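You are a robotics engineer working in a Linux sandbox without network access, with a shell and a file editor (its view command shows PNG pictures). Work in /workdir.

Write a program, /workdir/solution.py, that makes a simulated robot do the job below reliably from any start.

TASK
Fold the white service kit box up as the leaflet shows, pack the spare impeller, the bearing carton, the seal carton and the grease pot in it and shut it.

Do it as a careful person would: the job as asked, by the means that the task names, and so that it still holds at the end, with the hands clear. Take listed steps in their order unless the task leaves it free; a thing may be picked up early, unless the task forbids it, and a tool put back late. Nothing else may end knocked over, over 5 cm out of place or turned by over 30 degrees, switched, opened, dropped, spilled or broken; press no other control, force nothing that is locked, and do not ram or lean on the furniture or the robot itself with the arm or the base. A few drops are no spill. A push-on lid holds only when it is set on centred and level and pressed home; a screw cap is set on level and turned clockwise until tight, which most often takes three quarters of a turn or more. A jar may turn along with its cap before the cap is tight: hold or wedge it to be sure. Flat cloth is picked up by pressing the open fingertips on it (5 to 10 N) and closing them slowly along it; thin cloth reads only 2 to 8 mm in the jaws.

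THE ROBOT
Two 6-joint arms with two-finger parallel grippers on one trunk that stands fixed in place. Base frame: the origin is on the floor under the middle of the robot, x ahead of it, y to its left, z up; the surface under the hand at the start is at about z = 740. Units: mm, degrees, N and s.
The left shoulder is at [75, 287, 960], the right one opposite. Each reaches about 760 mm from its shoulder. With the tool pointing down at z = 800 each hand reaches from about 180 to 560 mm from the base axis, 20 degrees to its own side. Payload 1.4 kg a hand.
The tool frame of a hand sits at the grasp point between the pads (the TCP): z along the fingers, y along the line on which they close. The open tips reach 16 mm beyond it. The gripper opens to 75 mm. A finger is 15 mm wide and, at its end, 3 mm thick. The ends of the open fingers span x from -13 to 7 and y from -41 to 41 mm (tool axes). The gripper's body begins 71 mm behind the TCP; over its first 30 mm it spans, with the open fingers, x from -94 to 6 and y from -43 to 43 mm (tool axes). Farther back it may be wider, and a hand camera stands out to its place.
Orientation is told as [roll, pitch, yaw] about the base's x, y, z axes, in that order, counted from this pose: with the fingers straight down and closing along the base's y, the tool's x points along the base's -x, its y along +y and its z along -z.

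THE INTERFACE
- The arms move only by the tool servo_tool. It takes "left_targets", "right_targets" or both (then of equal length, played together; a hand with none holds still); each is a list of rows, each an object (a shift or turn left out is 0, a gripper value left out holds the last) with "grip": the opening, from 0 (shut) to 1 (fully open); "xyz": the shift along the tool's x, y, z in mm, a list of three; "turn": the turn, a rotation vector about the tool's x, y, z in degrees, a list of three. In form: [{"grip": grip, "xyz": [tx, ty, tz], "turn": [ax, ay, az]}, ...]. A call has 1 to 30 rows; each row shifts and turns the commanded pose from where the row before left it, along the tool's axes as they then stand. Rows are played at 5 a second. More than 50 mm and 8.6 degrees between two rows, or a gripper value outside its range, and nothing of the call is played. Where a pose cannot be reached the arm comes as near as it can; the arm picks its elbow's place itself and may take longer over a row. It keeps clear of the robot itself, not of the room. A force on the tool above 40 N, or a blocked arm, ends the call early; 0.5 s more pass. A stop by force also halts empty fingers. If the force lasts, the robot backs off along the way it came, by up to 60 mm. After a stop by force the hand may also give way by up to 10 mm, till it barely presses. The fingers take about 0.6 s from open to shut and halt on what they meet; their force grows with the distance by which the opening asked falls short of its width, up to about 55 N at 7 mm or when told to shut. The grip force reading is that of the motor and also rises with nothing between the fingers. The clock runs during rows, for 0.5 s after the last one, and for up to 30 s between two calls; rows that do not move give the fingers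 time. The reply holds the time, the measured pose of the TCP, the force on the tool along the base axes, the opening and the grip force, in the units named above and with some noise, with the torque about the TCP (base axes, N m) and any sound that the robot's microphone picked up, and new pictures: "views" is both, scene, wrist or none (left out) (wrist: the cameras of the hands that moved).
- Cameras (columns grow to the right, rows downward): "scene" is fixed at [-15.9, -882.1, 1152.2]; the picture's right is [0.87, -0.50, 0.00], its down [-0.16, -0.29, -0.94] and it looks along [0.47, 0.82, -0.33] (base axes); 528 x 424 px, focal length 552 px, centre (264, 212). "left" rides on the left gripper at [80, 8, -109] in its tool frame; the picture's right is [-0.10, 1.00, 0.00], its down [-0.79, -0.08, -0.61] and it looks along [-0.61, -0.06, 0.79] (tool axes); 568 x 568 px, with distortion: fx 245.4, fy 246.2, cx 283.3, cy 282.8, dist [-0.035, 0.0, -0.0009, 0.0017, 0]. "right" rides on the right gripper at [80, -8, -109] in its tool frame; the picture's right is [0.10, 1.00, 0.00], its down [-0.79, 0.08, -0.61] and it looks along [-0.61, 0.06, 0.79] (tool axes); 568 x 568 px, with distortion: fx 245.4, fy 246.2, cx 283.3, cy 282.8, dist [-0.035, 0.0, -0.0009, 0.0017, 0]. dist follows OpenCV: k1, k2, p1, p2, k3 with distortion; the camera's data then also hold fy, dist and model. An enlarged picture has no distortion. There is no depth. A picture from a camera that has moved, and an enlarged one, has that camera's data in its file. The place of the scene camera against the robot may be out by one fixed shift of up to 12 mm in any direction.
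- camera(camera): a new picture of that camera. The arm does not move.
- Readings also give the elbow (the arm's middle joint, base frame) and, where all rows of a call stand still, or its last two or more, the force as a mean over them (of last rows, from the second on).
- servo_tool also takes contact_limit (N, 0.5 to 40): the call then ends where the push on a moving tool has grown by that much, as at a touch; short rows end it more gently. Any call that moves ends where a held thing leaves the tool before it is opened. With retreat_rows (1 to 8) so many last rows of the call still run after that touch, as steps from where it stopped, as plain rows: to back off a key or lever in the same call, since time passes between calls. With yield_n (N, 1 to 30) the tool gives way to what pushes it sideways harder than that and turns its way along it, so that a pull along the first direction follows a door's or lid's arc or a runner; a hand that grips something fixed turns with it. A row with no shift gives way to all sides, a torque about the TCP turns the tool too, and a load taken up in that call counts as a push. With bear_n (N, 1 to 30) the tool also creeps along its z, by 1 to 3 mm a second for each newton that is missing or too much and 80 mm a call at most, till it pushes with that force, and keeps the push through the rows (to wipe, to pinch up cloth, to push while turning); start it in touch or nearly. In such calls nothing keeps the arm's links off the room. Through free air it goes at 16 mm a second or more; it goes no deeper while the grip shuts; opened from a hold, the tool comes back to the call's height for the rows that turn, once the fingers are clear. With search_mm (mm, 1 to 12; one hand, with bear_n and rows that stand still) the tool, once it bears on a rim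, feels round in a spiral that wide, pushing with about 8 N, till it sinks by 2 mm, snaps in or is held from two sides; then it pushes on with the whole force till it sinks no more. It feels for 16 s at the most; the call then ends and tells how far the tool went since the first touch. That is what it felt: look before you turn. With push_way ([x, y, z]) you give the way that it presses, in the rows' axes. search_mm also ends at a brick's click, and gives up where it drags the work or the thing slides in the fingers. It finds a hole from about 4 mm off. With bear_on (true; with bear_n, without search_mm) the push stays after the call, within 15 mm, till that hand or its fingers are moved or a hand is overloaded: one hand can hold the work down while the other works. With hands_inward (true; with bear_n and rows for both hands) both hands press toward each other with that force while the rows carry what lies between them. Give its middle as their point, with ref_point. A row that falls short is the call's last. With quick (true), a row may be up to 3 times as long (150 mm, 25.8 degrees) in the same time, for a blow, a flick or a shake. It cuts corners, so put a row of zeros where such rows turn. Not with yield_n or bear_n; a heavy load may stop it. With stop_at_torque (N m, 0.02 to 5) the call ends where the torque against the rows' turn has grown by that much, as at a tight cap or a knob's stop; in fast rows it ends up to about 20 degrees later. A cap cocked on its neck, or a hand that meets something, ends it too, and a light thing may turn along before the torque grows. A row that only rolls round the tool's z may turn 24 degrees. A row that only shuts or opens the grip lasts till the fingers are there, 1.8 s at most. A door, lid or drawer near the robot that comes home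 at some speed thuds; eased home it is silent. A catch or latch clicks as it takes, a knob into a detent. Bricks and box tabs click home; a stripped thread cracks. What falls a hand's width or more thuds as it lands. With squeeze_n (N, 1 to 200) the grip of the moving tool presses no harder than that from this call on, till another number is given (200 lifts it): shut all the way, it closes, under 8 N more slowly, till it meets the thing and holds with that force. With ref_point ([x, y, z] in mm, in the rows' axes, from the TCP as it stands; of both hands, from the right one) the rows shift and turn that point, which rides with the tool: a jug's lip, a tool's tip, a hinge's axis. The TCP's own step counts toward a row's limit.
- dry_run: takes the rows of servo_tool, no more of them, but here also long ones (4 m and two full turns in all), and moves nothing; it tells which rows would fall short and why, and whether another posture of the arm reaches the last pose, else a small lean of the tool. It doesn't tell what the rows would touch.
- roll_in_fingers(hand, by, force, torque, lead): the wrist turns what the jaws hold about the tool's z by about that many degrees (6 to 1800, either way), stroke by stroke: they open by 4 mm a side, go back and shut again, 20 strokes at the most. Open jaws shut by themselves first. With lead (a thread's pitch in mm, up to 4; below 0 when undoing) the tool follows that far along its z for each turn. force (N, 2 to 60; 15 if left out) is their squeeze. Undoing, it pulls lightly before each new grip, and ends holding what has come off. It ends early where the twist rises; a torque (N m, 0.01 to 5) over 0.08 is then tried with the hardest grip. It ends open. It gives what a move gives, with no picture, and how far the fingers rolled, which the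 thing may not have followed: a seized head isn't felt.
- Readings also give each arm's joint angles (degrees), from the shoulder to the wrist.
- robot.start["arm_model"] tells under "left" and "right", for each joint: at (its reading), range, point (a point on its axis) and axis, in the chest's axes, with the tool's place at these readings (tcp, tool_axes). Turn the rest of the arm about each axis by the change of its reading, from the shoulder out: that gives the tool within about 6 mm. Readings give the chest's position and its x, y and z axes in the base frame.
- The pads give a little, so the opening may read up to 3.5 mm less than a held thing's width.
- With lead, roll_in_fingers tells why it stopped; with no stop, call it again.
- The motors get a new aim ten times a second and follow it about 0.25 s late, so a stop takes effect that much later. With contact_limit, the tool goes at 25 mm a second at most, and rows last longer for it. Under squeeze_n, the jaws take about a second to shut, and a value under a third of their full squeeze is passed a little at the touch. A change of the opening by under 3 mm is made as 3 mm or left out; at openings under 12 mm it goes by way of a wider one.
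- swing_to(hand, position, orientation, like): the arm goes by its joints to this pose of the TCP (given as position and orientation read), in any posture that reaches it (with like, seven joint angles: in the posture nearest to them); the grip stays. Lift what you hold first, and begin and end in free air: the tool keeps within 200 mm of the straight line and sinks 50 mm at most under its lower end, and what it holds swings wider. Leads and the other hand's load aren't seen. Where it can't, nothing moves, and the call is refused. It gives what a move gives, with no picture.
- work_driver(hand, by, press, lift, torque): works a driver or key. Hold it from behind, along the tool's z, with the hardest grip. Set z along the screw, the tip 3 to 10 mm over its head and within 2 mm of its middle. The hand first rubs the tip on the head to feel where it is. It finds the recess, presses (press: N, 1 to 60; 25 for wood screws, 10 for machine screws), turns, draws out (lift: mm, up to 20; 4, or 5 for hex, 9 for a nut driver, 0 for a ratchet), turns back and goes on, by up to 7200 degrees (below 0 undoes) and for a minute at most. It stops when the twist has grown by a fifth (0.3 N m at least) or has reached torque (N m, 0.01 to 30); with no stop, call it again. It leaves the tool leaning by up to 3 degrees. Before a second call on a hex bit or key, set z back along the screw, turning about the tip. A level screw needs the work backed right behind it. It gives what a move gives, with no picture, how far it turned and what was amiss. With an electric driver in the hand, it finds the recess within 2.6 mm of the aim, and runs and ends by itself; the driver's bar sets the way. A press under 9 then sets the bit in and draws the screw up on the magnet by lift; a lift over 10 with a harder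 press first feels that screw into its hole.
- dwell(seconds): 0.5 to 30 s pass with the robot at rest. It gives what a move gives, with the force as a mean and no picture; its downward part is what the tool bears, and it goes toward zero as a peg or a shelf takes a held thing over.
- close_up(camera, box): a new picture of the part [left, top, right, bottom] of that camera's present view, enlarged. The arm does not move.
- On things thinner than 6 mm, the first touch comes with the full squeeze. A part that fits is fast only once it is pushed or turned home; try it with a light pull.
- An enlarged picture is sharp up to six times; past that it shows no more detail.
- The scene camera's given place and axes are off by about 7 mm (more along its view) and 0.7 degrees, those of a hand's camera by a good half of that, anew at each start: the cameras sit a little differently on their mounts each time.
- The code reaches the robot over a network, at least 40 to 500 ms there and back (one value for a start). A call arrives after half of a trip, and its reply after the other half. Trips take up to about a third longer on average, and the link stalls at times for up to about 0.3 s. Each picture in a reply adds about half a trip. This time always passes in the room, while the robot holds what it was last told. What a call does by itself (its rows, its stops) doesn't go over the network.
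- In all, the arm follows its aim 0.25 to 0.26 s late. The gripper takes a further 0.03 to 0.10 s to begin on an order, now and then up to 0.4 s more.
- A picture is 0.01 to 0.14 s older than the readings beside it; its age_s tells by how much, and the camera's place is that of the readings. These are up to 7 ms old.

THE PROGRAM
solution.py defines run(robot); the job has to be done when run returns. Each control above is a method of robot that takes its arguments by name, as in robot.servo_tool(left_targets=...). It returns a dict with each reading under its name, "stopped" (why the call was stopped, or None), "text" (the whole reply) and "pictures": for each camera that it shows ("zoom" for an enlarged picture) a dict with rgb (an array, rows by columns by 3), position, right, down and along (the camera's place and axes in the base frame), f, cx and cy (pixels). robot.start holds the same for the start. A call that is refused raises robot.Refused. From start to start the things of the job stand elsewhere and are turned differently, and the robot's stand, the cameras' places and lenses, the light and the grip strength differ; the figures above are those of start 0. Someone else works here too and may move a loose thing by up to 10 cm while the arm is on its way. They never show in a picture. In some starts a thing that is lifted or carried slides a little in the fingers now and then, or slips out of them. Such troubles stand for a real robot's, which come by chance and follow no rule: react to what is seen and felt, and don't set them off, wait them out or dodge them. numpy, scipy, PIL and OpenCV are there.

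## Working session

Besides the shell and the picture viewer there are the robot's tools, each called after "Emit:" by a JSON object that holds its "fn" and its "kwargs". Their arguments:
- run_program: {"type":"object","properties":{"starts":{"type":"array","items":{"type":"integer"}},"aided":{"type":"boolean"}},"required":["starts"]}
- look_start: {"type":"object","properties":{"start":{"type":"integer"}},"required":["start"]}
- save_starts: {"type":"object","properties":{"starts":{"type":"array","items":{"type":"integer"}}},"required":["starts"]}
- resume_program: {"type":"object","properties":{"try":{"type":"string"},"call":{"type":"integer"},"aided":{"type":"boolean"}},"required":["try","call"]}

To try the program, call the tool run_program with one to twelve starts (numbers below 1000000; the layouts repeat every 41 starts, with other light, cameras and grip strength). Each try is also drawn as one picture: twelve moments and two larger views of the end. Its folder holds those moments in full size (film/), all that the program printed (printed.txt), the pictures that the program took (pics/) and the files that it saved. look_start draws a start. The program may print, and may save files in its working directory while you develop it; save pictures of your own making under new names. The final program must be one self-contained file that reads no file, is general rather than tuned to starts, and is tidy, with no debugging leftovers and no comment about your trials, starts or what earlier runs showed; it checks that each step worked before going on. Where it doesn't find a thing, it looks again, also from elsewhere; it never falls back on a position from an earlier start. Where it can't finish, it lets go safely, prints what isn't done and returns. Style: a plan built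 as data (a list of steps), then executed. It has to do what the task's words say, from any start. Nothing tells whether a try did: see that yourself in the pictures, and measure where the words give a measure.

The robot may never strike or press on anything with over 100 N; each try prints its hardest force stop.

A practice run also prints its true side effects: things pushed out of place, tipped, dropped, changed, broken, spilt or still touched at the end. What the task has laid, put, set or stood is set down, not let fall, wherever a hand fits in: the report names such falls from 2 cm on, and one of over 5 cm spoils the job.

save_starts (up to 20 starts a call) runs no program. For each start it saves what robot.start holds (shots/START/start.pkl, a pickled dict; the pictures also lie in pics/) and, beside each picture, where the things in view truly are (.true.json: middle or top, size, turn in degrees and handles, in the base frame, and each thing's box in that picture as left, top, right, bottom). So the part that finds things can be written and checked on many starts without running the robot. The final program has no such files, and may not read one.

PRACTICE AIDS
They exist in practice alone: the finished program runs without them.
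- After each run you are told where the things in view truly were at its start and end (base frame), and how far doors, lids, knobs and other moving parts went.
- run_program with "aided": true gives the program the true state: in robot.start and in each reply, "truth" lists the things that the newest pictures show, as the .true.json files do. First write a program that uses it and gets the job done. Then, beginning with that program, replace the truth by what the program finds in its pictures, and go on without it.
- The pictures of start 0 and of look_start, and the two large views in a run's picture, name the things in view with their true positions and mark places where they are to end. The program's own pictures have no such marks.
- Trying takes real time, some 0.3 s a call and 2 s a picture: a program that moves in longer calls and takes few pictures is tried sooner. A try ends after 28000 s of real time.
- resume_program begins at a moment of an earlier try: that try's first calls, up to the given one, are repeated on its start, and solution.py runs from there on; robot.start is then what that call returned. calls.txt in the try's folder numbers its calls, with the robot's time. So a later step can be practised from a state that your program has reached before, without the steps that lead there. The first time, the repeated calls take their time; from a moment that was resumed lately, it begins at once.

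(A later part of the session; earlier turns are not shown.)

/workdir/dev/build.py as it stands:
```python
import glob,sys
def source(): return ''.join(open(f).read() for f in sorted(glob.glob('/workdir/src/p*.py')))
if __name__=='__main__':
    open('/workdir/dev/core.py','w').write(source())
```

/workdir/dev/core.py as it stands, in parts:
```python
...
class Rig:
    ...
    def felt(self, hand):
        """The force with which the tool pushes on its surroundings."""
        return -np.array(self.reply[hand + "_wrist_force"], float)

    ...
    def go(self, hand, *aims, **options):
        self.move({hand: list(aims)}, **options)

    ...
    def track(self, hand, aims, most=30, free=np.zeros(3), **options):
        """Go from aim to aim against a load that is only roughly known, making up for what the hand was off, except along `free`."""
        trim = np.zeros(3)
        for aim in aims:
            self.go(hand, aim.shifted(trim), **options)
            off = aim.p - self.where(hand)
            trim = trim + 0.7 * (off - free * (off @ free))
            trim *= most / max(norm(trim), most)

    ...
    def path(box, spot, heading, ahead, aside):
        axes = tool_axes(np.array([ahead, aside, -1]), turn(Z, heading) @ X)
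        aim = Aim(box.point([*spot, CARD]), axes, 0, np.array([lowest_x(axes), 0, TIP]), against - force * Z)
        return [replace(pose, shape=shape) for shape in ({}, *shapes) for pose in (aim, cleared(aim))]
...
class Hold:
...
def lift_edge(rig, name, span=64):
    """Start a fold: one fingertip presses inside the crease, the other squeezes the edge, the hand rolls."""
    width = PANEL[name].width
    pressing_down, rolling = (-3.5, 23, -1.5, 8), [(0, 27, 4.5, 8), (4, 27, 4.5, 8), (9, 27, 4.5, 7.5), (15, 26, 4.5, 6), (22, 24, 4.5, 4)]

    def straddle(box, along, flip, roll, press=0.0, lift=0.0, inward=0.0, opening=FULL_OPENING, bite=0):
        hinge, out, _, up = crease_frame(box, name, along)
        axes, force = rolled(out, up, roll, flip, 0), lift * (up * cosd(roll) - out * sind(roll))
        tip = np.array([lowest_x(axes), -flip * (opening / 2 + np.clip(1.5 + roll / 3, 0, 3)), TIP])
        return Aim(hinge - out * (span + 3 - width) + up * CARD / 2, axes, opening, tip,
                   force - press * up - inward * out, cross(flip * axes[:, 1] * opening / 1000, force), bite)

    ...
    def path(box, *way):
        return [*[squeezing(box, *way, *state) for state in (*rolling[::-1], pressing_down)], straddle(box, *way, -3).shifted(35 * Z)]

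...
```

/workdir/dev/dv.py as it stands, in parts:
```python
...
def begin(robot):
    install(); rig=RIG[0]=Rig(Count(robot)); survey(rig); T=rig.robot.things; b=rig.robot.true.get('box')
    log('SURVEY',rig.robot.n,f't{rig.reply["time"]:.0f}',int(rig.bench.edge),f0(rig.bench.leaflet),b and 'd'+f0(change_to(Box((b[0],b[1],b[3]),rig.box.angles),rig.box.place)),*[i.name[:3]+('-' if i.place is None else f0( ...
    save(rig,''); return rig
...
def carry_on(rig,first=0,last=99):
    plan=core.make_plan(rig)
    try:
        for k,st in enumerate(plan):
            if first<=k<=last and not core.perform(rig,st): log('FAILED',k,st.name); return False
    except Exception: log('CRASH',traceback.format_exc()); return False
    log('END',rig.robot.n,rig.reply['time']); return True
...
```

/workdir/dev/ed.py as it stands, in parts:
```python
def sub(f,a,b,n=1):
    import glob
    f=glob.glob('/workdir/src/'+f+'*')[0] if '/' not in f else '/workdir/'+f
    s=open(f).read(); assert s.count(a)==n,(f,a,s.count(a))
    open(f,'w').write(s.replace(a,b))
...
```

```bash
cd /workdir; cat src/p6_plan.py; cat dev/dv.py
```

```text
# --------------------------------------------------------------------------- the plan

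@dataclass
class Step:
    """One piece of the job, tried until it is seen to be done."""
    name: str
    action: callable
    arguments: tuple
    stance: tuple               # where the box had best lie for it: x, y, yaw
    likely: dict                # the creases that it moves, and where they should come to rest (None: as they are)
    done: callable
    tries: int = 6


def at_least(*bounds):
    """A check that creases, given as pairs of name and angle, have reached these angles."""
    return lambda rig: all(rig.box.angle(name) >= angle for name, angle in bounds)


def make_plan(rig):
    """The leaflet's steps, the packing and the shutting, for the way round that the blank lies."""
    lid_on_right = cosd(rig.box.place[2]) < 0
    near, far = ("right", "left") if lid_on_right else ("left", "right")

    def stance(x, y, yaw=180, inland=75):
        x = max(x, rig.bench.edge + inland)
        return (x, y, yaw) if lid_on_right else (x, -y, 180 - yaw)

    def fold(side, place):
        ears = {side.replace("side", ear): -4 for ear in ("front ear", "back ear")}
        return Step(f"fold the {side} up", fold_over, (side, 149), place, {side: 85, **ears}, at_least((side, 81)))

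    near_side, far_side = near + " side", far + " side"
    close, roomy, middle, turned = stance(364, 30, inland=48), stance(420, 35, inland=125), stance(385, 25, inland=60), stance(415, -20, 160)
    _, place = find_stance(imagined(rig, rig.box.folded({near_side: 10})), fold(near_side, roomy))
    roomy = roomy if place is None else tuple(place)
    plan = [Step(f"lift the {near_side}", lift_edge, (near_side,), roomy, {near_side: 9}, at_least((near_side, 6.5)), tries=12),
            fold(near_side, roomy),
            Step(f"lift the {far_side}", tip_up, (far_side, 42), close, {far_side: 18}, at_least((far_side, 6.5))),
            fold(far_side, close)]
    for end, side in product(("front", "back"), (far, near)):
        ear = f"{side} {end} ear"
        plan.append(Step(f"fold the {ear} in", twist_ear, (ear,), middle, {ear: 92, side + " side": 85}, at_least((ear, 86))))
    plan += [
        Step("lift the front wall", raise_edge, ("front wall", 50, "inner wall", 7), middle,
             {"front wall": 22, "wall top": 2, "inner wall": 2}, at_least(("front wall", 8))),
        Step("roll the front wall into its slots", roll_front, (), middle,
             {"front wall": 90, "wall top": 81, "inner wall": 98, near_side: 89, far_side: 89}, at_least(("front wall", 84))),
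        Step("lift the back wall", tip_up, ("back wall", 58), turned, {"back wall": 22, "lid": 0}, at_least(("back wall", 12))),
        Step("fold the back wall up", swing_lid, (), turned, {"back wall": 48, "lid": 42}, at_least(("back wall", 36), ("lid", 25)))]
    giving, last = {"back wall": None, "lid": None}, stance(382, 20, 184)
    for wing, place in ((far + " wing", stance(400, -12, 134)), (near + " wing", stance(408, -5, 150))):
        plan.append(Step(f"fold the {wing} in", twist_wing, (wing,), place, {wing: 88, "flap": None, **giving}, at_least((wing, 80))))
    plan.append(Step("fold the flap in", twist_flap, (), stance(390, 45, 208), {"flap": 55, **giving}, at_least(("flap", 46))))
    shut = Step("shut the lid", shut_lid, (), last, {"back wall": 89, "lid": 90, "flap": 84}, at_least(("back wall", 84), ("lid", 85)))
    plan.append(Step("set the tray square", take_stance, (shut,), None, {}, partial(ready_for, shut)))
    for item in rig.items:
        plan.append(Step(f"pack the {item.name}", pack, (item,), None, {}, lambda rig, item=item: packed(item), tries=9))
    return plan + [shut]


def box_room(rig, place, likely={}):
    """How far the box at a place keeps from the leaflet and, with its raised parts, from the robot's platform."""
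    corners = Box(place, rig.box.angles).folded({name: angle for name, angle in likely.items() if angle is not None}).corners()
    points = np.r_[corners, (corners + np.roll(corners, 1, 0)) / 2]
    return min(rig.bench.leaflet_room(points).min(), points[points[:, 2] > TABLE + 25, 0].min(initial=np.inf) - PLATFORM)


def way_is_free(rig, change):
    least = min(box_room(rig, rig.box.place) - 2, 6)
    return all(box_room(rig, rig.box.place + change * share) > least for share in np.linspace(0.15, 1.05, 7))


def imagined(rig, box):
    """A double of the rig for thinking steps through with the box like this."""
    double = copy(rig)
    double.belief, double.rehearsing = deepcopy(rig.belief), True
    double.belief.x[PLACE], double.belief.x[ANGLES] = box.place, box.angles
    return double


def margin_at(rig, place, step):
    """The least margin that a step would have with the box at that place."""
    try:
        step.action(imagined(rig, Box(place, rig.box.angles)), *step.arguments)
    except Rehearsed as rehearsed:
        return min(rehearsed.args[0], (box_room(rig, place) - 8) / 3, (box_room(rig, place, step.likely) - 8) / 3)
    except OutOfReach:
        return -np.inf


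STANCE_SPREAD = np.array([12, 35, 7.0])     # x, y and yaw: how far the box may lie from a stance
AMPLE = 3.0                                 # a margin that allows for the box lying a little off


def off_stance(rig, place):
    return abs(change_to(rig.box, place) / STANCE_SPREAD).max()


def find_stance(rig, step):
    """The margin and the place, as near to a step's stance as can be, at which the box has room and the arms can do it."""
    if off_stance(rig, step.stance) < 1 and (margin := margin_at(rig, rig.box.place, step)) > AMPLE - 2:
        return margin, rig.box.place
    offsets = sorted(grid(range(-5, 6), range(-4, 5), range(-4, 5)).reshape(-1, 3), key=norm)
    places = (place for place in step.stance + offsets * STANCE_SPREAD
              if place[0] > rig.bench.edge + 42 and min(box_room(rig, place), box_room(rig, place, step.likely)) > 8)
    best = -np.inf, None
    for k, place in enumerate(sorted(islice(places, 200), key=lambda place: not way_is_free(rig, change_to(rig.box, place)))):
        best = max(best, (margin_at(rig, place, step), place), key=lambda entry: entry[0])
        if best[0] > max(AMPLE - k / 15, rig.spare):
            break
    return best


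def lies_well(rig, step, margin, goal, moves):
    """Whether the box is near enough to the goal found for a step; the more moves it has had, the less is asked."""
    off = off_stance(rig, goal)
    return off < 0.25 or (off < 0.8 + 0.3 * moves and margin_at(rig, rig.box.place, step) > min(margin, AMPLE) - 2 - moves)


def ready_for(step, rig):
    margin, goal = find_stance(rig, step)
    return goal is not None and lies_well(rig, step, margin, goal, 2 * rig.attempt)


def make_room(rig, places):
    """Set aside the items that the box would come near at any of these places."""
    spot_items(rig, look_round(rig))
    for item in rig.items:
        if item.place is None:
            search(rig, item)
        if item.inside is None and min(Box(place, rig.box.angles).distances(item.place[None]).min() for place in places) < 75:
            set_aside(rig, item, places)


def move_box(rig, goal):
    """Bring the box toward a goal: in one go if it can be, else as far as the leaflet and the arms allow."""
    start, change = rig.box.place, change_to(rig.box, goal)
    make_room(rig, [start + change * share for share in np.linspace(0, 1, 6)])
    for part in ((1, 1, 1), (0.5, 0.5, 0.5), (1, 1, 0), (0, 0, 1), (0, 1, 0), (1, 0, 0), (0.25, 0.25, 0.25)):
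        if abs(change * part / STANCE_SPREAD).max() > 0.25 and way_is_free(rig, change * part):
            for action in (carry, drag)[:1 + (rig.box.angle("back wall") < 5 and rig.box.angle("front wall") < 5)]:
                with suppress(OutOfReach):
                    return action(rig, start + change * part)
    raise Trouble("the box can't be moved to where it is needed")


def take_stance(rig, step):
    """Move the box until the step can be done where it lies."""
    margin, goal = find_stance(rig, step)
    if goal is None:
        raise Trouble("there is no place for the box at which that can be done")
    for moves in range(6):
        if lies_well(rig, step, margin, goal, moves):
            return
        move_box(rig, goal)
        inspect(rig, dict.fromkeys(("back wall", "lid") if rig.box.angle("back wall") > 10 else ()))


def let_go(rig):
    """After trouble: take the load off the hands, set down what is held, open and draw back."""
    working = [hand for hand in HANDS if norm(rig.aim[hand].tcp - watch_post(hand).tcp) > 25]
    if working:
        with suppress(Trouble):
            rig.move({hand: [rig.here(hand)] for hand in working})
    for hand, held in list(rig.held.items()):
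        with suppress(Trouble):
            if rig.opening(hand) > held.opening - 15:
                rig.travel(hand, held.shifted(40 * Z))
                set_down(rig, hand, held.p, atand(-held.axes[0, 1], held.axes[1, 1]), np.degrees(np.arcsin(-held.axes[2, 0])))
        if rig.held.pop(hand, None):
            held.item.lose()
    for hand in sorted(working, key=lambda hand: -rig.where(hand)[2]):
        loose = replace(rig.here(hand), opening=min(rig.opening(hand) + 14, FULL_OPENING), bite=0)
        escapes = [[loose.backed(25), loose.backed(45).shifted(15 * Z)], [loose.backed(12), loose.backed(12).shifted(45 * Z)],
                   [loose.shifted(15 * Z), loose.shifted(20 * Z + 40 * unit(watch_post(hand).p - loose.p))]]
        rooms = [min(rig.margins(hand, aims, rig.box)[limit].min() for limit in ("joints", "body", "leaflet")) for aims in escapes]
        with suppress(Trouble):
            rig.go(hand, loose, rest=2, squeeze_n=200)
            rig.go(hand, *escapes[np.argmax(np.minimum(rooms, -2))])


def went_well(rig, step, action, *arguments):
    """Do a part of a step; at any trouble, tell of it and let go."""
    try:
        action(rig, *arguments)
    except Trouble as trouble:
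        print(f"{step.name}: {trouble}")
        let_go(rig)
        return False
    return True


def perform(rig, step):
    """Try a step until it is seen to be done; returns whether it is."""
    rig.caution = dict.fromkeys(rig.caution, 0)
    for rig.attempt in range(step.tries):
        if step.done(rig):
            return True
        if not step.stance or went_well(rig, step, take_stance, step):
            went_well(rig, step, step.action, *step.arguments)
        if not went_well(rig, step, inspect, step.likely):
            went_well(rig, step, inspect, step.likely)
    return step.done(rig)


def run(robot):
    rig, to_do = Rig(robot), None
    try:
        survey(rig)
        to_do = make_plan(rig)
        while to_do and perform(rig, to_do[0]):
            to_do.pop(0)
    except (Trouble, robot.Refused) as trouble:
        print(trouble)
        let_go(rig)
    if to_do is None:
        print("Not done: the box is not folded, packed or shut.")
    elif to_do:
        print("Not done:", ", ".join(step.name for step in to_do))
    else:
        print("The box is folded, packed and shut.")
"""development helpers: counting robot, checkpoints, truth printing, overlays"""
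import sys,pickle,os,time,traceback; sys.path.insert(0,'/workdir/dev')
from core import *
import core
np.set_printoptions(precision=1,suppress=True,linewidth=170)
SH={'':'box','right side':'RS','left side':'LS','right front ear':'RFE','left front ear':'LFE','right back ear':'RBE','left back ear':'LBE','front wall':'FW','wall top':'WT','inner wall':'IW','back wall':'BW','lid':'LID','lid flap':'FL','right lid wing':'RW','left lid wing':'LW'}
PN={'RS':'right side','LS':'left side','RFE':'right front ear','LFE':'left front ear','RBE':'right back ear','LBE':'left back ear','FW':'front wall','WT':'wall top','IW':'inner wall','BW':'back wall','LID':'lid','FL':'flap','RW':'right wing','LW':'left wing'}
AB={v:k for k,v in PN.items()}
def angles(r):
    o={}
    for t in r.get('truth',[]):
        n=t['name'][22:]
        if t['name'].startswith('white') and n in SH: o[SH[n]]=t['now'] if 'now' in t else (*t['centre'],t['yaw'],t['tilt'])
    return o
def things(r): return {i.name:(*t['centre'],t['yaw'],t['tilt']) for t in r.get('truth',[]) for i in KIT if t['name'].endswith(i.name) and not t['name'].startswith('goal') and 'centre' in t}
def log(*a): open('log.txt','a').write(' '.join(map(str,a)).replace('np.float64','')+'\n')
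f0=lambda v:','.join(f'{c:.0f}' for c in v).replace('-0,','0,')
class Count:
    def __init__(s,robot,n=0): s._r=robot; s.n=n; s.start=robot.start; s.Refused=robot.Refused; s.last=robot.start; s.true=angles(robot.start); s.things=things(robot.start)
    def __getattr__(s,k):
        f=getattr(s._r,k)
        def g(**kw):
            s.n+=1; r=f(**kw); s.last=r
            s.true.update(angles(r)); s.things.update(things(r))
            if r.get('stopped') or (k=='servo_tool' and 'short' in r['text']): log('ODD',s.n,r.get('stopped'),[l for l in r['text'].split('\n') if 'short' in l])
            snd=re.findall('heard:.*',r.get('text',''))
            if snd: log('SOUND',s.n,snd)
            return r
        return g
def small(v):
    v=copy(v); v.rgb=v.rgb.astype(np.uint8); v.masks={}; v.__dict__.pop('red',None); v.__dict__.pop('bright',None); return v
def big(v): v.rgb=v.rgb.astype(np.float32); return v
def save(rig,name):
    d={k:v for k,v in rig.__dict__.items() if k!='robot'}; d['reply']={k:v for k,v in rig.reply.items() if k!='pictures'}
    d['first']={k:small(v) for k,v in rig.first.items()}
    for v in d['first'].values(): v.rgb=v.arms=None
    os.makedirs('ck',exist_ok=True); pickle.dump((rig.robot.n,d,rig.robot.true),open(f'ck/{rig.robot.n}.pkl','wb'))
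def load(robot,run,call):
    import glob
    n,d,true=pickle.load(open(glob.glob(f'/workdir/runs/{run}*/ck/{call}.pkl')[0],'rb')); rig=Rig.__new__(Rig); rig.__dict__={"caution":{"other arm":0,"body":0},"attempt":0,**d}; rig.robot=Count(robot,n); rig.robot.true={**true,**rig.robot.true}
    return rig
def snap(rig,c=(0,0,30),half=60):
    u=rig.first['scene'].project(rig.box.point(c)); x0=np.clip(u[0]-half*1.245,0,528-2.49*half); y0=np.clip(u[1]-half,0,424-2*half)
    rig.robot.close_up(camera='scene',box=[int(x0),int(y0),int(x0+2.49*half),int(y0+2*half)])
def overlay(view,name):
    im=cv2.resize(np.clip(view.rgb[...,::-1],0,255).astype(np.uint8),None,fx=1.25,fy=1.25)
    if hasattr(view,'marks'):
        for u,g in zip(view.project(view.marks[0]),view.marks[1]): cv2.circle(im,tuple(int(c*1.25+.6) for c in u),1,(0,200,0) if g else (0,0,255),-1)
    if name: os.makedirs('fit',exist_ok=True); cv2.imwrite(f'fit/{name}.jpg',im)
    return im
RIG=[None]; SEEN=[]; LAST={}; CHEAT=[False]
def install():
  _see=Belief.see_box
  def see(self,view,unsure=()):
    b=deepcopy(self); r=_see(self,view,unsure); SEEN[:]=SEEN[-3:]+[(b,view,r)]
    if not unsure and RIG[0]: overlay(view,f'{RIG[0].robot.n:04d}_{view.source[0]}_{int(100*(r or 0))}')
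    return r
  Belief.see_box=see
  _play=Rig.play
  def play(self,poses,rows_per_call,*pa,**o):
    try: _play(self,poses,rows_per_call,*pa,**o)
    finally:
        B=self.box; s=f'{self.robot.n} {sys._getframe(3 if sys._getframe(2).f_code.co_name=="go" else 2).f_code.co_name[:9]}'
        for h in poses:
            a=self.aim[h]; p,R=self.pose(h)
            s+=f' {h[0]}@{f0(B.local(self.where(h)))} e{f0(B.axes.T@(self.where(h)-a.p))} r{f0(B.axes.T@rotvec(R@a.axes.T))} F{f0(B.axes.T@self.felt(h))} w{self.opening(h):.0f}/{self.reply[h+"_finger_force"]:.0f}'
        for k,v in angles(self.robot.last).items():
            if k=='box':
                if k not in LAST or max(abs(np.subtract(v,LAST[k])))>1.5: s+=f' box{f0(v)}'; LAST[k]=v
            elif abs(v-LAST.get(k,0))>1.2: s+=f' {k}={v:.0f}'; LAST[k]=v
        for k,v in things(self.robot.last).items():
            if k in LAST and max(abs(np.subtract(v,LAST[k])))>3: s+=f' {k[:3]}{f0(v)}'
            LAST[k]=v
        log(s)
  Rig.play=play
  def look(self,hand):
    SEEN.clear()
    try: _look(self,hand)
    finally:
      if (SEEN[0][2] or 1)<.5:
        log('LOOK',self.robot.n,*[f'{s or 0:.2f}' for _,_,s in SEEN]); os.makedirs('obs',exist_ok=True)
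        for k,(b,v,s) in enumerate(SEEN): pickle.dump((b,[small(v)],b.box,[],dict(self.robot.true)),open(f'obs/look{k}_{self.robot.n:04d}.pkl','wb'))
  _look=Rig.look; Rig.look=look
  _cp=Rig.choose_pair; _ch=Rig.choose
  def rnd(r): return re.sub(r'(\d\.\d)\d+',r'\1',str(r))
  def cp(self,*a): r=_cp(self,*a); self.rehearsing or log('  pair',rnd(r)); return r
  def ch(self,*a): r=_ch(self,*a); self.rehearsing or log('  choose',rnd(r)); return r
  Rig.choose_pair=cp; Rig.choose=ch
  _fb=core.fit_box
  def fb(belief,views,before,unsure):
    rig=RIG[0]; os.makedirs('obs',exist_ok=True); pickle.dump((belief,[small(v) for v in views],before,unsure,dict(rig.robot.true)),open(f'obs/{rig.robot.n:04d}.pkl','wb'))
    r=_fb(belief,views,before,unsure); rig.share=r[0]; return r
  core.fit_box=fb
  _in=core.inspect
  def ins(rig,likely):
    try: _in(rig,likely)
    finally:
        B=rig.box; T=rig.robot.true; o=[]; bad=False
        for k,v in sorted(T.items()):
            if k=='box': o.append('@'+f0((v[0],v[1],v[3]))+' d'+f0(change_to(Box((v[0],v[1],v[3]),B.angles),B.place))+(f' tilt{v[4]}' if v[4] else '')); continue
            b=B.angle(PN[k])
            if PN[k] in likely or abs(b-v)>4: o.append(f'{k}={v:.0f}'+(f'/{b:.0f}' if abs(b-v)>2 else ''))
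            if CHEAT[0] and abs(b-v)>5: rig.belief.expect(PN[k],v,1)
        if 'box' not in T or not rig.robot.last.get('truth'): o=['@'+f0(B.place)]+[f'{AB[k]}~{B.angle(k):.0f}' for k in likely]
        log('SEEN',rig.robot.n,f't{rig.reply["time"]:.0f} s{getattr(rig,"share",0):.2f}',*o)
    save(rig,'')
  core.inspect=ins
  _pf=core.perform
  def pf(rig,step): log('STEP',rig.robot.n,step.name); return _pf(rig,step)
  core.perform=pf
  _si=core.sight_item
  def si(rig,hand,item):
    r=_si(rig,hand,item); t=rig.robot.things.get(item.name)
    log('ITEM',rig.robot.n,item.name[:4],hand[0],'none' if r is None else f'off{r:.0f}',item.place is not None and '@'+f0(item.place),t and item.place is not None and f'd{f0(item.place[:2]-t[:2])} y{(item.yaw-t[3]+45)%90-45:.0f} tilt{t[4]}'); return r
  core.sight_item=si
  _fi=core.fit_item
  def fi(view,item):
    os.makedirs('obs',exist_ok=True); pickle.dump((small(view),item,RIG[0].robot.things.get(item.name)),open(f'obs/item{RIG[0].robot.n:04d}.pkl','wb')); return _fi(view,item)
  core.fit_item=fi
  core.print=lambda *a: log('SAYS',RIG[0].robot.n,*a)
def begin(robot):
    install(); rig=RIG[0]=Rig(Count(robot)); survey(rig); T=rig.robot.things; b=rig.robot.true.get('box')
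    log('SURVEY',rig.robot.n,f't{rig.reply["time"]:.0f}',int(rig.bench.edge),f0(rig.bench.leaflet),b and 'd'+f0(change_to(Box((b[0],b[1],b[3]),rig.box.angles),rig.box.place)),*[i.name[:3]+('-' if i.place is None else f0(i.place[:2]-T[i.name][:2]) if i.name in T else '?') for i in rig.items])
    save(rig,''); return rig
def resume(robot,run,call):
    install(); rig=RIG[0]=load(robot,run,call); return rig
def carry_on(rig,first=0,last=99):
    plan=core.make_plan(rig)
    try:
        for k,st in enumerate(plan):
            if first<=k<=last and not core.perform(rig,st): log('FAILED',k,st.name); return False
    except Exception: log('CRASH',traceback.format_exc()); return False
    log('END',rig.robot.n,rig.reply['time']); return True
def filming(rig,fn,where,half=40):
    old=Rig.play
    def p(self,poses,*a,**k):
        old(self,poses,*a,**k)
        if fn in (sys._getframe(3).f_code.co_name,sys._getframe(2).f_code.co_name): snap(self,where(self),half)
    Rig.play=p
```

```bash
cd /workdir; cat dev/lifts; ls runs | tail -15; dev/lifts 081 | cut -c1-220 | head -70
```

```text
#!/usr/bin/env python3
"""digest of lift_edge attempts: lifts RUN"""
import sys,glob,re
for d in sorted(glob.glob('/workdir/runs/'+sys.argv[1]+'*')):
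    cur=[]; out=[]
    for l in list(open(d+'/log.txt'))+['SEEN']:
        w=l.split()
        if len(w)>1 and w[1]=='lift_edge': cur.append(l)
        elif w and w[0]=='SEEN' and cur:
            s=''
            for c in cur[2:-2]:
                F=re.search(r' F(\S+)',c).group(1).split(','); a=re.search(r' [RL]S=(\S+)',c); ww=re.search(r' w(\S+)',c).group(1)
                s+=f' {abs(int(F[0]))},{-int(F[2])}w{ww}'+(f'={a.group(1)}' if a else '')
            a=re.search(r' [RL]S=(\S+)',l); out.append(s+' -> '+(a.group(1) if a else '?')); cur=[]
    for o in out: print(d.split('_')[-1][5:],o)
080_start38
080_start4
080_start9
081_start1
081_start12
081_start13
081_start17
081_start19
081_start20
081_start27
081_start30
081_start32
081_start35
081_start4
081_start9
1  3,26w64/1 6,27w64/3 8,25w61/4 8,25w60/7 9,14w51/3 8,14w39/4 8,15w37/11 7,15w37/10 8,21w34/0 -> -0
1  2,24w64/1 6,24w65/2 8,22w57/4 8,24w56/9 10,20w52/9 7,14w47/9 8,16w46/10 6,14w43/9 9,18w43/14=5 -> 0
1  4,24w64/1 7,22w64/1 8,24w63/11 9,24w63/10 9,19w62/8 10,22w62/7=5 10,23w62/11=11 8,24w61/8=18 5,22w60/8=27 -> 6
1  4,23w64/2 6,24w64/2 9,25w63/8 9,23w63/7 9,18w61/8 9,20w60/15=10 10,26w60/12=16 8,23w60/10=24 7,21w59/13=32 -> 11
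12  11,28w63/0 11,25w63/0 8,25w63/6 7,25w63/11 6,22w63/10=3 8,21w63/9=8 8,23w62/10=14 8,22w62/10=22 5,19w61/8=31 -> 10
13  6,20w64/1 7,22w64/0 8,23w64/6 9,24w64/11 10,27w63/10=4 8,25w63/9=8 9,23w63/11=14 8,20w62/11=22 6,20w61/10=31 -> 10
17  11,27w64/0 10,24w64/0 7,25w64/6 7,25w64/10 8,22w63/9=5 7,22w63/9=8 9,23w63/10=14 8,21w62/10=22 5,19w61/10=31 -> 11
19  12,26w64/0 9,25w64/0 8,24w64/6 7,25w64/11 7,23w64/10=4 8,22w63/9=10 7,23w63/8=12 4,19w38/0=1 7,20w34/0 -> 1
19  11,27w64/0 8,27w64/0 10,23w63/6 8,23w63/11 6,23w63/10=6 8,22w63/9=10 9,23w63/10=13 6,21w62/11=21 6,20w61/10=30 -> 9
20  5,27w64/1 6,26w64/1 9,22w60/14 8,26w58/13 9,20w55/22 9,21w55/11=5 10,23w55/10=10 8,22w55/8=17 5,20w54/10=24 -> 9
27  6,22w64/1 6,26w64/1 9,23w63/7 9,24w63/11 9,25w63/9=3 9,24w63/9=8 10,23w62/10=14 7,21w62/10=22 5,20w61/8=30 -> 9
30  9,26w64/1 8,25w64/0 7,23w63/6 8,24w63/12 8,22w63/11=3 9,23w63/10=8 10,24w62/7=14 8,21w62/8=21 5,19w61/7=30 -> 9
32  4,18w64/0 4,20w64/1 9,23w60/16 8,23w60/10 9,19w58/9 10,18w56/9=2 10,20w56/9=7 10,24w56/8=14 7,23w55/9=22 -> 5
32  4,15w64/1 5,21w64/1 8,20w63/9 8,20w62/13 7,16w56/13 7,11w46/9 6,9w37/1 8,10w37/1=2 7,12w35/1=0 -> 4
32  4,16w64/1 4,19w64/1 8,20w62/7 8,20w62/7 7,11w54/6 2,2w37/0=6 2,2w37/0 2,1w35/0=4 5,8w35/2 -> 4
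32  4,16w64/0 5,18w64/2 8,20w62/5 9,20w60/9 7,14w54/5 3,4w40/1=6 2,1w36/0 2,0w36/0=4 4,8w36/1 -> 4
32  4,14w64/1 4,18w64/1 9,20w62/4 8,17w60/10 6,15w50/6=6 5,6w36/2 2,0w36/0 2,3w36/0=4 4,10w36/0=1 -> 5
32  4,16w64/0 5,21w64/2 8,23w62/4 -> 6
32  4,17w64/1 7,22w64/1 9,23w62/5 7,22w62/10 10,22w62/9=9 10,23w62/9=13 9,25w62/9=20 9,24w61/8=27 6,21w60/9=36 -> 14
35  8,27w64/0 8,26w64/0 8,24w63/7 8,25w63/12 6,22w63/10=4 8,21w63/10=9 8,24w62/11=15 8,22w62/7=22 5,19w60/7=31 -> 11
4  11,25w63/0 8,25w63/0 7,23w62/11 9,23w62/11 7,24w62/11=4 8,23w62/9=9 8,22w60/16=15 8,23w60/13=22 6,19w59/8=31 -> 11
9  3,22w64/1 6,23w64/1 7,24w62/7 7,24w54/14 11,28w53/12=2 10,24w53/11=6 9,21w53/10=12 7,23w53/9=18 7,20w52/10=25 -> 9
```

```bash
cd /workdir; grep -n -m22 -E "lift_edge|choose|SEEN|STEP" runs/081_start1/log.txt | cut -c1-170; echo; grep -n -E "lift_edge|choose|SEEN|STEP" runs/081_start32/log.txt | head -50 | cut -c1-170; echo; grep -n -m16 -E "lift_edge|choose|SEEN|STEP" runs/081_start12/log.txt | cut -c1-170
```

```text
14:STEP 28 lift the right side
52:SEEN 71 t170 s1.00 @403,-69,-169 d-15,-2,-0
60:SEEN 83 t196 s0.99 @387,-71,-168 d-16,-2,-1
61:  choose ('right', ((-49.7), -1))
63:86 lift_edge r@87,52,10 e7,3,-3 r1,-1,-0 F1,-1,-1 w75/0
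64:87 lift_edge r@86,52,2 e6,2,-1 r1,-1,-0 F0,-2,-9 w75/0
67:90 lift_edge r@83,50,1 e2,-1,-1 r0,-1,0 F-3,3,-26 w64/1
68:91 lift_edge r@85,51,1 e3,1,-1 r0,-1,0 F-6,-1,-27 w64/3
69:92 lift_edge r@86,52,1 e5,2,-1 r0,-2,0 F-8,1,-25 w61/4
70:93 lift_edge r@87,52,1 e5,2,-1 r0,-2,0 F-8,0,-25 w60/7
71:94 lift_edge r@65,50,1 e-17,-1,-1 r0,3,0 F-9,-1,-14 w51/3 box413,-62,741,-169,0
72:95 lift_edge r@42,47,2 e-40,-3,-0 r0,8,-1 F-8,-1,-14 w39/4 box439,-57,741,-169,0
73:96 lift_edge r@21,46,1 e-61,-4,-0 r0,12,-1 F-8,1,-15 w37/11 box460,-51,741,-169,0
74:97 lift_edge r@-4,44,1 e-86,-6,-1 r0,17,-2 F-7,-1,-15 w37/10 box484,-44,741,-169,0
75:98 lift_edge r@-5,44,-1 e-87,-6,-3 r-1,18,-2 F-8,-1,-21 w34/0
76:99 lift_edge r@80,52,41 e-2,2,-0 r0,0,-1 F2,0,1 w75/0 box458,-54,742,-169,0
77:100 lift_edge r@70,47,80 e-11,-4,3 r0,2,-1 F0,0,0 w75/0
79:SEEN 108 t240 s0.98 RS=-0 @458,-54,-169 d-15,-2,-0
87:SEEN 120 t274 s0.99 @380,-74,-168 d-15,-2,-1
88:  choose ('right', ((-49.7), -1))
90:123 lift_edge r@87,53,10 e6,3,-3 r0,-1,-0 F1,-1,-2 w75/0
91:124 lift_edge r@86,53,2 e6,3,-1 r1,-1,-0 F1,-3,-9 w75/0

16:STEP 33 lift the left side
38:SEEN 59 t150 s0.94 @380,-175,13 d-15,2,0
39:  choose ('right', ((-49.7), -1))
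41:62 lift_edge r@-86,-50,11 e-5,0,-2 r0,1,-0 F-1,0,-0 w75/0
42:63 lift_edge r@-86,-50,2 e-6,0,-1 r0,1,-0 F0,0,-8 w75/0
45:66 lift_edge r@-73,-56,2 e3,-3,-3 r-1,1,-1 F4,-3,-18 w64/0 box389,-173,742,14,0
46:67 lift_edge r@-73,-56,2 e2,-3,-3 r-1,1,-1 F4,-1,-20 w64/1
47:68 lift_edge r@-75,-56,2 e0,-3,-4 r-1,1,-0 F9,-1,-23 w60/16
48:69 lift_edge r@-75,-55,2 e1,-2,-4 r-1,1,-0 F8,0,-23 w60/10
49:70 lift_edge r@-63,-56,2 e13,-4,-3 r-1,-2,-1 F9,1,-19 w58/9 box400,-171,741,15,0
50:71 lift_edge r@-51,-58,2 e24,-5,-4 r-1,-4,-1 F10,0,-18 w56/9 box411,-169,741,15,0 LS=2
51:72 lift_edge r@-52,-58,1 e23,-5,-4 r-1,-5,-1 F10,0,-20 w56/9 LS=7
52:73 lift_edge r@-52,-58,1 e23,-5,-4 r-1,-5,-1 F10,2,-24 w56/8 LS=14
53:74 lift_edge r@-52,-57,1 e23,-5,-5 r-1,-5,-1 F7,1,-23 w55/9 LS=22
54:75 lift_edge r@-74,-50,48 e1,2,2 r0,-1,1 F-1,0,-1 w75/0 LS=5
55:76 lift_edge r@-66,-52,86 e9,1,5 r0,-2,1 F1,-1,1 w75/0
57:SEEN 79 t191 s0.88 LS=5 @410,-169,14 d-16,2,1
65:SEEN 91 t220 s0.93 @373,-177,13 d-16,1,0
66:  choose ('right', ((-49.7), -1))
68:94 lift_edge r@-86,-49,12 e-5,1,-1 r0,1,-0 F1,0,-0 w75/0
69:95 lift_edge r@-86,-49,2 e-6,1,-1 r0,1,-0 F1,0,-6 w75/0
72:98 lift_edge r@-73,-53,2 e0,0,-4 r0,1,-1 F4,-3,-15 w64/1
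73:99 lift_edge r@-73,-53,2 e0,0,-4 r0,1,-1 F5,-1,-21 w64/1
74:100 lift_edge r@-74,-51,1 e0,2,-4 r0,1,-0 F8,0,-20 w63/9
75:101 lift_edge r@-74,-53,2 e-1,0,-4 r0,1,-0 F8,-2,-20 w62/13
76:102 lift_edge r@-55,-56,2 e18,-3,-4 r-1,-3,-1 F7,2,-16 w56/13 box399,-170,742,16,0
77:103 lift_edge r@-33,-62,3 e40,-9,-3 r-2,-7,-2 F7,-1,-11 w46/9 box425,-167,742,16,0
78:104 lift_edge r@0,-71,4 e73,-18,-2 r-4,-14,-3 F6,0,-9 w37/1 box462,-163,742,18,0
79:105 lift_edge r@24,-75,3 e97,-21,-2 r-5,-19,-4 F8,1,-10 w37/1 box485,-157,742,19,0 LS=2
80:106 lift_edge r@49,-77,2 e122,-24,-4 r-5,-25,-4 F7,1,-12 w35/1 box511,-151,742,20,0 LS=0
81:107 lift_edge r@-71,-52,48 e2,2,2 r0,0,1 F-1,0,1 w75/0 box443,-194,742,1,0 LS=4
82:108 lift_edge r@-64,-53,87 e10,0,6 r0,-2,1 F-1,-2,2 w75/0
84:SEEN 116 t261 s0.96 LS=4 @443,-194,1 d-16,3,1
108:SEEN 144 t324 s0.94 @367,-176,8 d-16,1,1
109:  choose ('right', ((-49.7), -1))
111:147 lift_edge r@-87,-49,12 e-6,0,-1 r0,2,-0 F0,1,-0 w75/0
112:148 lift_edge r@-86,-51,2 e-6,-1,-1 r0,1,-0 F2,3,-11 w75/0
115:151 lift_edge r@-72,-53,2 e1,0,-4 r-1,1,-1 F4,-4,-16 w64/1
116:152 lift_edge r@-72,-54,2 e1,0,-4 r-1,1,-1 F4,-2,-19 w64/1
117:153 lift_edge r@-73,-53,1 e0,0,-4 r-1,1,-0 F8,-1,-20 w62/7
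118:154 lift_edge r@-73,-53,1 e-1,0,-4 r-1,1,-0 F8,1,-20 w62/7
119:155 lift_edge r@-56,-55,2 e17,-2,-4 r-1,-3,-1 F7,0,-11 w54/6 box394,-170,742,11,0
120:156 lift_edge r@4,-70,11 e77,-17,6 r-4,-15,-4 F2,1,-2 w37/0 box453,-156,742,18,0 LS=6
121:157 lift_edge r@45,-76,18 e118,-23,13 r-5,-23,-6 F2,0,-2 w37/0 box486,-142,742,24,0
122:158 lift_edge r@62,-75,11 e135,-22,6 r-5,-27,-6 F2,0,-1 w35/0 box501,-135,742,26,0 LS=4
123:159 lift_edge r@64,-75,4 e137,-22,-2 r-5,-27,-5 F5,2,-8 w35/2
124:160 lift_edge r@-74,-50,46 e-1,3,0 r0,0,1 F-1,0,0 w75/0 box438,-177,741,6,0
125:161 lift_edge r@-63,-52,86 e10,1,6 r0,-2,1 F0,-1,1 w75/0
127:SEEN 169 t367 s0.97 LS=4 @438,-177,6 d-16,1,1
135:SEEN 181 t400 s0.94 @367,-179,9 d-16,2,0

16:STEP 31 lift the right side
40:SEEN 59 t138 s0.96 @414,37,180 d-1,0,-1
41:  choose ('left', ((49.7), -1))
43:62 lift_edge l@82,-53,12 e2,-3,-1 r-1,-1,-0 F0,1,-1 w75/0
44:63 lift_edge l@82,-54,2 e2,-4,-1 r-1,0,0 F0,0,-4 w75/0
47:66 lift_edge l@78,-51,2 e1,0,0 r-1,0,-0 F-11,0,-28 w63/0
48:67 lift_edge l@78,-51,2 e0,0,0 r-1,0,-0 F-11,0,-25 w63/0
49:68 lift_edge l@77,-51,2 e0,0,0 r-1,0,-0 F-8,-1,-25 w63/6
50:69 lift_edge l@77,-51,2 e0,0,0 r-1,0,-0 F-7,0,-25 w63/11
51:70 lift_edge l@76,-51,2 e-2,0,0 r-1,0,-0 F-6,1,-22 w63/10 RS=3
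52:71 lift_edge l@75,-51,2 e-2,0,0 r-1,0,-0 F-8,0,-21 w63/9 RS=8
53:72 lift_edge l@76,-51,2 e-2,0,0 r-1,0,-0 F-8,0,-23 w62/10 RS=14
54:73 lift_edge l@76,-52,2 e-1,-1,0 r0,0,-0 F-8,-1,-22 w62/10 RS=22
55:74 lift_edge l@76,-52,2 e-1,-1,0 r0,0,-0 F-5,2,-19 w61/8 RS=31
56:75 lift_edge l@75,-53,41 e-2,-2,-0 r0,0,1 F3,-2,0 w75/0 box421,35,741,179,0 RS=10
57:76 lift_edge l@70,-49,80 e-8,2,4 r1,1,1 F0,0,0 w75/0
```

```bash
cd /workdir; cat src/p1_geometry.py | sed -n 1,220p
```

```text
import re
from contextlib import suppress
from copy import copy, deepcopy
from dataclasses import dataclass, field, replace
from functools import cached_property, partial
from itertools import islice, product

import cv2
import numpy as np
from scipy.ndimage import gaussian_filter, map_coordinates
from scipy.optimize import least_squares
from scipy.spatial.distance import cdist
from scipy.spatial.transform import Rotation

# --------------------------------------------------------------------------- geometry

X, Y, Z = np.eye(3)
HANDS = ("left", "right")
TABLE = 740.0
DOWN = np.diag([-1.0, 1.0, -1.0])       # tool axes at orientation [0, 0, 0]


class Trouble(Exception):
    """A step did not go as planned."""


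class OutOfReach(Trouble):
    """The arms can't do a step where the things lie."""


class Rehearsed(Exception):
    """A step that was only thought through has come to its first move; tells the least margin of the way chosen."""


def wrapped(a):
    return (a + 180) % 360 - 180


def sind(a):
    return np.sin(np.radians(a))


def cosd(a):
    return np.cos(np.radians(a))


def atand(y, x):
    return np.degrees(np.arctan2(y, x))


def norm(v):
    return np.linalg.norm(v, axis=-1)


def unit(v):
    v = np.asarray(v, float)
    return v / (norm(v)[..., None] + 1e-12)


def cross(a, b):
    a, b = np.asarray(a, float), np.asarray(b, float)
    return a[..., [1, 2, 0]] * b[..., [2, 0, 1]] - a[..., [2, 0, 1]] * b[..., [1, 2, 0]]


def grid(xs, ys, zs):
    """All combinations of these coordinates, as an array with a last axis of three."""
    return np.stack(np.meshgrid(xs, ys, zs, indexing="ij"), -1).squeeze().astype(float)


def apply(matrices, vectors):
    return (matrices @ np.asarray(vectors)[..., None])[..., 0]


def parts(v):
    """The components along an array's last axis."""
    return np.moveaxis(v, -1, 0)


def turn(axis, degrees):
    """Rotation matrices about a unit axis."""
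    x, y, z = axis
    c, s = cosd(degrees)[..., None, None], sind(degrees)[..., None, None]
    return c * np.eye(3) + s * np.array([[0, -z, y], [z, 0, -x], [-y, x, 0]]) + (1 - c) * np.outer(axis, axis)


def spin(vector):
    """Rotation matrix of a rotation vector in degrees."""
    return turn(unit(vector), norm(vector))


def rotvec(matrix):
    return Rotation.from_matrix(matrix).as_rotvec(degrees=True)


def tool_axes(along, toward):
    """Tool axes with z along `along` and x as near to `toward` as can be."""
    z = unit(along)
    x = unit(toward - z * (z @ toward))
    return np.c_[x, cross(z, x), z]


def segment_gaps(a, b):
    """Distances between the segments of a and those of b (each ... x 2 x 3)."""
    da, db, r = a[..., 1, :] - a[..., 0, :], b[..., 1, :] - b[..., 0, :], a[..., 0, :] - b[..., 0, :]
    aa, bb, ab = (da * da).sum(-1) + 1e-9, (db * db).sum(-1) + 1e-9, (da * db).sum(-1)
    ar, br = (da * r).sum(-1), (db * r).sum(-1)
    s = np.clip((ab * br - ar * bb) / (aa * bb - ab * ab + 1e-6), 0, 1)
    t = np.clip((ab * s + br) / bb, 0, 1)
    s = np.clip((ab * t - ar) / aa, 0, 1)
    return norm(r + da * s[..., None] - db * t[..., None])


# --------------------------------------------------------------------------- the arms

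LIMITS = np.array([[-148, 173], [-88, 118], [26, 175], [-88, 88], [2, 178], [-118, 118.0]])
WRIST_TO_TCP = np.array([44, 0, 166.3])
UPPER_ARM, FOREARM, FOREARM_BEND = 264.0, np.hypot(245, 60), atand(60, 245)
STIFFNESS = np.radians([80, 80, 80, 10, 10, 10.0])          # N m a degree
MOST_TORQUE = np.array([12, 12, 12, 3.3, 3.3, 3.3])         # N m, before an arm counts as blocked
MOST_LAG = 108.0                                            # mm, likewise
FLEX = np.array([0.08, 0.06, 0.06, 0.55, 0.55, 0.55])       # degrees a N m, beyond the motors
BACKLASH = np.array([0.19, 0.07, 0.0, 0.02, 0.09, 0.05])    # degrees
RESTING_BIAS = np.array([0, 0.05, 0.4, -0.1, 0.1, 0])       # degrees
PLATFORM = 172.0                                            # the x up to which the robot's platform overhangs the table
FULL_OPENING = 75.0
TIP = 16.0                                                  # the fingertips' z in the tool frame


def side_of(hand):
    return 1 if hand == "right" else -1


def shoulder(hand):
    return np.array([60, -300.0 * side_of(hand), 960])


def chain(hand, q):
    """TCP, tool axes, joint axes and points on them, for sets of six joint angles."""
    s, (q1, q2, q3, q4, q5, q6) = side_of(hand), parts(q)
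    r1 = turn(Z, s * q1)
    p2 = shoulder(hand) + r1 @ [20, 0, 0]
    p3 = p2 + r1 @ turn(Y, q2) @ [0, 0, UPPER_ARM]
    p4 = p3 + r1 @ turn(Y, q2 + q3 - 90) @ [245, 0, 60]
    r4 = r1 @ turn(Y, q2 + q3 + q4 - 180)
    wrist = p4 - r4 @ [0, 0, 74]
    r5 = r4 @ turn(X, -s * (q5 - 90))
    axes = r5 @ turn(Z, -s * q6) @ DOWN
    joints = np.stack([s * r1 @ Z, r1 @ Y, r1 @ Y, r1 @ Y, -s * r4 @ X, -s * r5 @ Z], -2)
    return wrist + axes @ WRIST_TO_TCP, axes, joints, np.stack([shoulder(hand) + 0 * p2, p2, p3, p4, wrist, wrist], -2)


def joints_for(hand, p, axes):
    """Joint angles for tool poses; beyond the arm's length the elbow comes out straight."""
    s, (x, y, z) = side_of(hand), parts(p - axes @ WRIST_TO_TCP - shoulder(hand))
    heading = atand(y, x)
    m = turn(Z, -heading) @ axes @ DOWN
    pitch = atand(m[..., 0, 2], m[..., 2, 2])
    r, z = np.hypot(x, y) - 20 + 74 * sind(pitch), z + 74 * cosd(pitch)
    c = (r * r + z * z - UPPER_ARM ** 2 - FOREARM ** 2) / (2 * UPPER_ARM * FOREARM)
    bend = np.degrees(np.arccos(np.clip(c, -1, 1)))
    q2 = atand(r, z) - atand(FOREARM * sind(bend), UPPER_ARM + FOREARM * cosd(bend))
    q3 = bend + FOREARM_BEND
    roll = np.degrees(np.arcsin(np.clip(m[..., 1, 2], -1, 1)))
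    return np.stack([s * heading, q2, q3, pitch - q2 - q3 + 180, 90 + s * roll, -s * atand(m[..., 1, 0], m[..., 1, 1])], -1)


def joint_room(q):
    return np.minimum(q - LIMITS[:, 0], LIMITS[:, 1] - q).min(-1)


def weight_torque(links):
    """The torque of the arm's own weight at each joint, N m."""
    _, axes, joints, at = links
    centres = np.array([(at[1] + at[2]) / 2, (at[2] + at[3]) / 2, (at[3] + at[4]) / 2,
                        at[4] + axes @ [0, 0, 20], at[4] + axes @ [8, 0, 85]])
    borne = np.triu(np.ones((6, 5)), -1) * [1.5, 1.0, 0.45, 0.4, 0.7] * 9.8e-3
    levers = borne @ centres - borne.sum(1)[:, None] * at
    return (cross(levers, -Z) * joints).sum(1)


def friction(links):
    """How far each joint trails its command in motion, in degrees."""
    reach = norm((links[3][..., 4, :] - links[3][..., 0, :])[..., :2])
    return np.array([0.3, 0.3, 1.0, 1.0, 1.05, 1.1]) + reach[..., None] * np.eye(6)[1] / 330


FINGER = [((3, 2, 14), (0, 7, -45), 4), ((-3, 2, 14), (-36, 4, -17), 3), ((-36, 4, -17), (-88, 6, -42), 6), ((-8, 4, -5), (-25, 9, -45), 7)]
PALM = [((-5, -42, -68), (-5, 42, -68), 12), ((-45, -42, -68), (-45, 42, -68), 12), ((-84, -42, -62), (-84, 42, -62), 10),
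        ((-46, 0, -110), (-43, 0, -180), 30), ((0, 0, -105), (86, 0, -118), 8), ((86, -8, -116), (86, 8, -116), 14)]
JAW = np.repeat([-1, 1, 0], [len(FINGER), len(FINGER), len(PALM)])      # the side to which each part of the hand opens
HAND_SEGMENTS = np.array([part[:2] for part in FINGER * 2 + PALM], float) * np.where(JAW[:, None, None] < 0, [1, -1, 1], 1)
RADII = np.array([part[2] for part in FINGER * 2 + PALM] + [31, 48, 50, 42.0])
BEAD_SHARES = np.linspace(0, 1, 5)
BEAD_RADII, ON_FINGER = RADII.repeat(len(BEAD_SHARES)), (np.arange(len(RADII)) < 2 * len(FINGER)).repeat(len(BEAD_SHARES))


def arm_capsules(hand, q, opening):
    """The arm as segments, to be taken with RADII: fingers, palm, wrist motors, forearm and upper arm."""
    p, axes, joints, at = chain(hand, q)
    local = HAND_SEGMENTS + np.multiply.outer(np.multiply.outer(opening / 2, JAW), [Y, Y])
    segments = local @ axes.swapaxes(-1, -2)[..., None, :, :] + p[..., None, None, :]
    _, upper, elbow, knuckle, wrist, _ = np.moveaxis(at, -2, 0)
    motor, up = wrist - 68 * side_of(hand) * joints[..., 4, :], unit(knuckle - wrist)
    above = unit(60 * (knuckle - elbow) + 245 * cross(knuckle - elbow, joints[..., 1, :]))
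    links = np.stack([motor - 10 * up, motor + 27 * up, knuckle, knuckle, knuckle + 7 * above, elbow + 64 * above, elbow, upper], -2)
    return np.concatenate([segments, links.reshape(*links.shape[:-2], 4, 2, 3)], -3)


def body_room(segments):
    """Clearance from the robot's own platform and trunk."""
    x, y, z = parts(segments[..., :-2, :, :])
    platform = np.hypot(np.maximum(x - PLATFORM, 0), np.maximum(z - 868, 0))
    shoulders = np.hypot(x - 70, abs(y) - 300) - 62
    return (np.min([platform, shoulders, x - 105], 0) - RADII[:-2, None]).min((-1, -2))


def arm_gaps(a, b, first=0):
    """Clearances between two arms, from their capsule `first` on."""
    gaps = segment_gaps(a[..., first:, None, :, :], b[..., None, first:, :, :]) - RADII[first:, None] - RADII[first:]
    return gaps.min((-1, -2))
```

```bash
cd /workdir/dev; cat ed.py; cat > /tmp/e.py <<'E'
from ed import *
sub('p4','''    trim = np.zeros(3)
    for aim, options in stages:
        rig.go(hand, replace(aim, force=aim.force + trim), **options)
        trim = np.clip(trim + 0.6 * (aim.force - rig.felt(hand)), -7, 7)
''','''    trim = 0.0
    for aim, options in stages:
        rig.go(hand, replace(aim, force=aim.force + trim * Z), **options)
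        trim = np.clip(trim + 0.6 * (aim.force - rig.felt(hand))[2], -7, 4)
''')
sub('p4','pressing_down, rolling = (-3.5, 23, -1.5, 8), [(0, 27, 4.5, 8), (4, 27, 4.5, 8), (9, 27, 4.5, 7.5), (15, 26, 4.5, 6), (22, 24, 4.5, 4)]',
 'pressing_down, rolling = (-3.5, 23, -1.5, 7), [(0, 27, 4.5, 7), (4, 27, 4.5, 7), (9, 27, 4.5, 6.5), (15, 26, 4.5, 5.5), (22, 24, 4.5, 4)]')
E
PYTHONPATH=. python3 /tmp/e.py; python3 build.py; cat > ../solution.py <<'E'
import sys; sys.path.insert(0,'/workdir/dev')
from dv import *
def run(robot):
    carry_on(begin(robot),0,1)
E
grep -n -A28 "STEP.*fold the right side" ../runs/081_start1/log.txt | cut -c1-190
```

```text
def sub(f,a,b,n=1):
    import glob
    f=glob.glob('/workdir/src/'+f+'*')[0] if '/' not in f else '/workdir/'+f
    s=open(f).read(); assert s.count(a)==n,(f,a,s.count(a))
    open(f,'w').write(s.replace(a,b))
def swap(f,name,new):
    """replace a whole def (top level or method) by new text"""
    import glob,re
    f=glob.glob('/workdir/src/'+f+'*')[0]; s=open(f).read()
    m=re.search(r'^( *)def '+name+r'\(.*?(?=\n+\1(?:def |class |@|# |[A-Z_]+ ?[=,])|\n+(?:def |class |@|# -|[A-Z_]+ ?[=,])|\n*\Z)',s,re.S|re.M); assert m,name
    open(f,'w').write(s[:m.start()]+new.strip('\n')+s[m.end():])
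161:STEP 209 fold the right side up
162-  pair ('left', ((50, -120), 90, 0.1, -0.4), ((50, 160), 180, -0.2, 0))
163-213 travel l@52,-118,41 e2,2,-2 r0,0,-0 F1,0,-2 w0/35
164-214 travel r@51,158,41 e1,-2,-2 r0,0,0 F-3,0,-1 w0/35
165-216 drag l@45,-81,2 e1,-1,-1 r0,-1,1 F-1,7,-14 w0/35 r@78,200,-0 e-3,3,-3 r1,1,1 F5,3,-11 w0/34 box415,-107,742,-173,0
166-217 drag l@41,-74,67 e-4,7,5 r2,1,0 F-1,0,2 w0/36 r@72,202,60 e-6,2,-0 r1,1,0 F0,1,1 w0/35
167-218 travel l@65,-441,261 e3,0,1 r0,0,0 F1,0,-1 w75/0
168-219 travel r@145,194,261 e3,0,1 r0,0,0 F2,-1,-0 w75/0
169-SEEN 221 t507 s0.99 @415,-107,-173 d-16,-2,0
170-  pair ('right', ((-49.7), -1, 25, (-8.9), 0), (((46.5), (-59.9)), 135, -0.2, -0.4))
171-222 travel r@161,51,27 e3,1,-3 r0,0,0 F0,-1,-1 w0/35
172-224 travel l@40,-72,76 e4,4,-3 r0,0,-0 F-2,2,0 w0/39
173-225 land l@46,-61,12 e-1,-1,-1 r0,0,1 F0,0,1 w0/40
174-226 land l@46,-62,2 e-1,-2,-1 r-1,0,1 F0,1,-4 w0/40
175-227 land l@48,-62,2 e2,0,0 r0,0,0 F0,-2,-23 w0/40
176-229 fold_over r@165,51,4 e7,1,-3 r0,-1,-0 F1,-1,-1 w0/35
177-230 fold_over r@164,50,-0 e15,1,0 r-1,-4,-1 F-8,-8,-14 w0/35
178-231 track r@141,55,9 e-5,5,-2 r1,1,-1 F-6,-3,1 w0/35 box419,-103,741,-170,0 RS=19
179-232 track r@136,55,20 e-9,5,-3 r1,1,-1 F-5,-1,4 w0/35 RS=32
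180-233 track r@101,56,41 e-39,6,9 r1,7,-2 F2,-1,1 w0/35 RS=12
181-234 track r@118,55,35 e-35,6,4 r1,7,-2 F1,0,1 w0/35
182-235 track r@103,55,42 e-40,5,6 r1,8,-1 F-1,0,-0 w0/35
183-236 track r@85,57,45 e-46,7,7 r1,9,-2 F-1,0,-1 w0/35
184-237 track r@79,57,43 e-42,7,5 r1,8,-2 F-2,1,-0 w0/35
185-238 track r@74,59,39 e-38,9,2 r2,7,-2 F-2,0,-0 w0/35
186-239 track r@69,59,32 e-34,10,-1 r3,7,-2 F-1,0,-1 w0/35
187-240 track r@67,61,29 e-32,12,-4 r3,6,-2 F-1,1,-1 w0/35
188-241 track r@62,66,24 e-34,16,-8 r5,6,-2 F-2,0,-0 w0/36
189-242 track r@58,69,21 e-35,19,-11 r6,6,-2 F-1,-1,-1 w0/35
```

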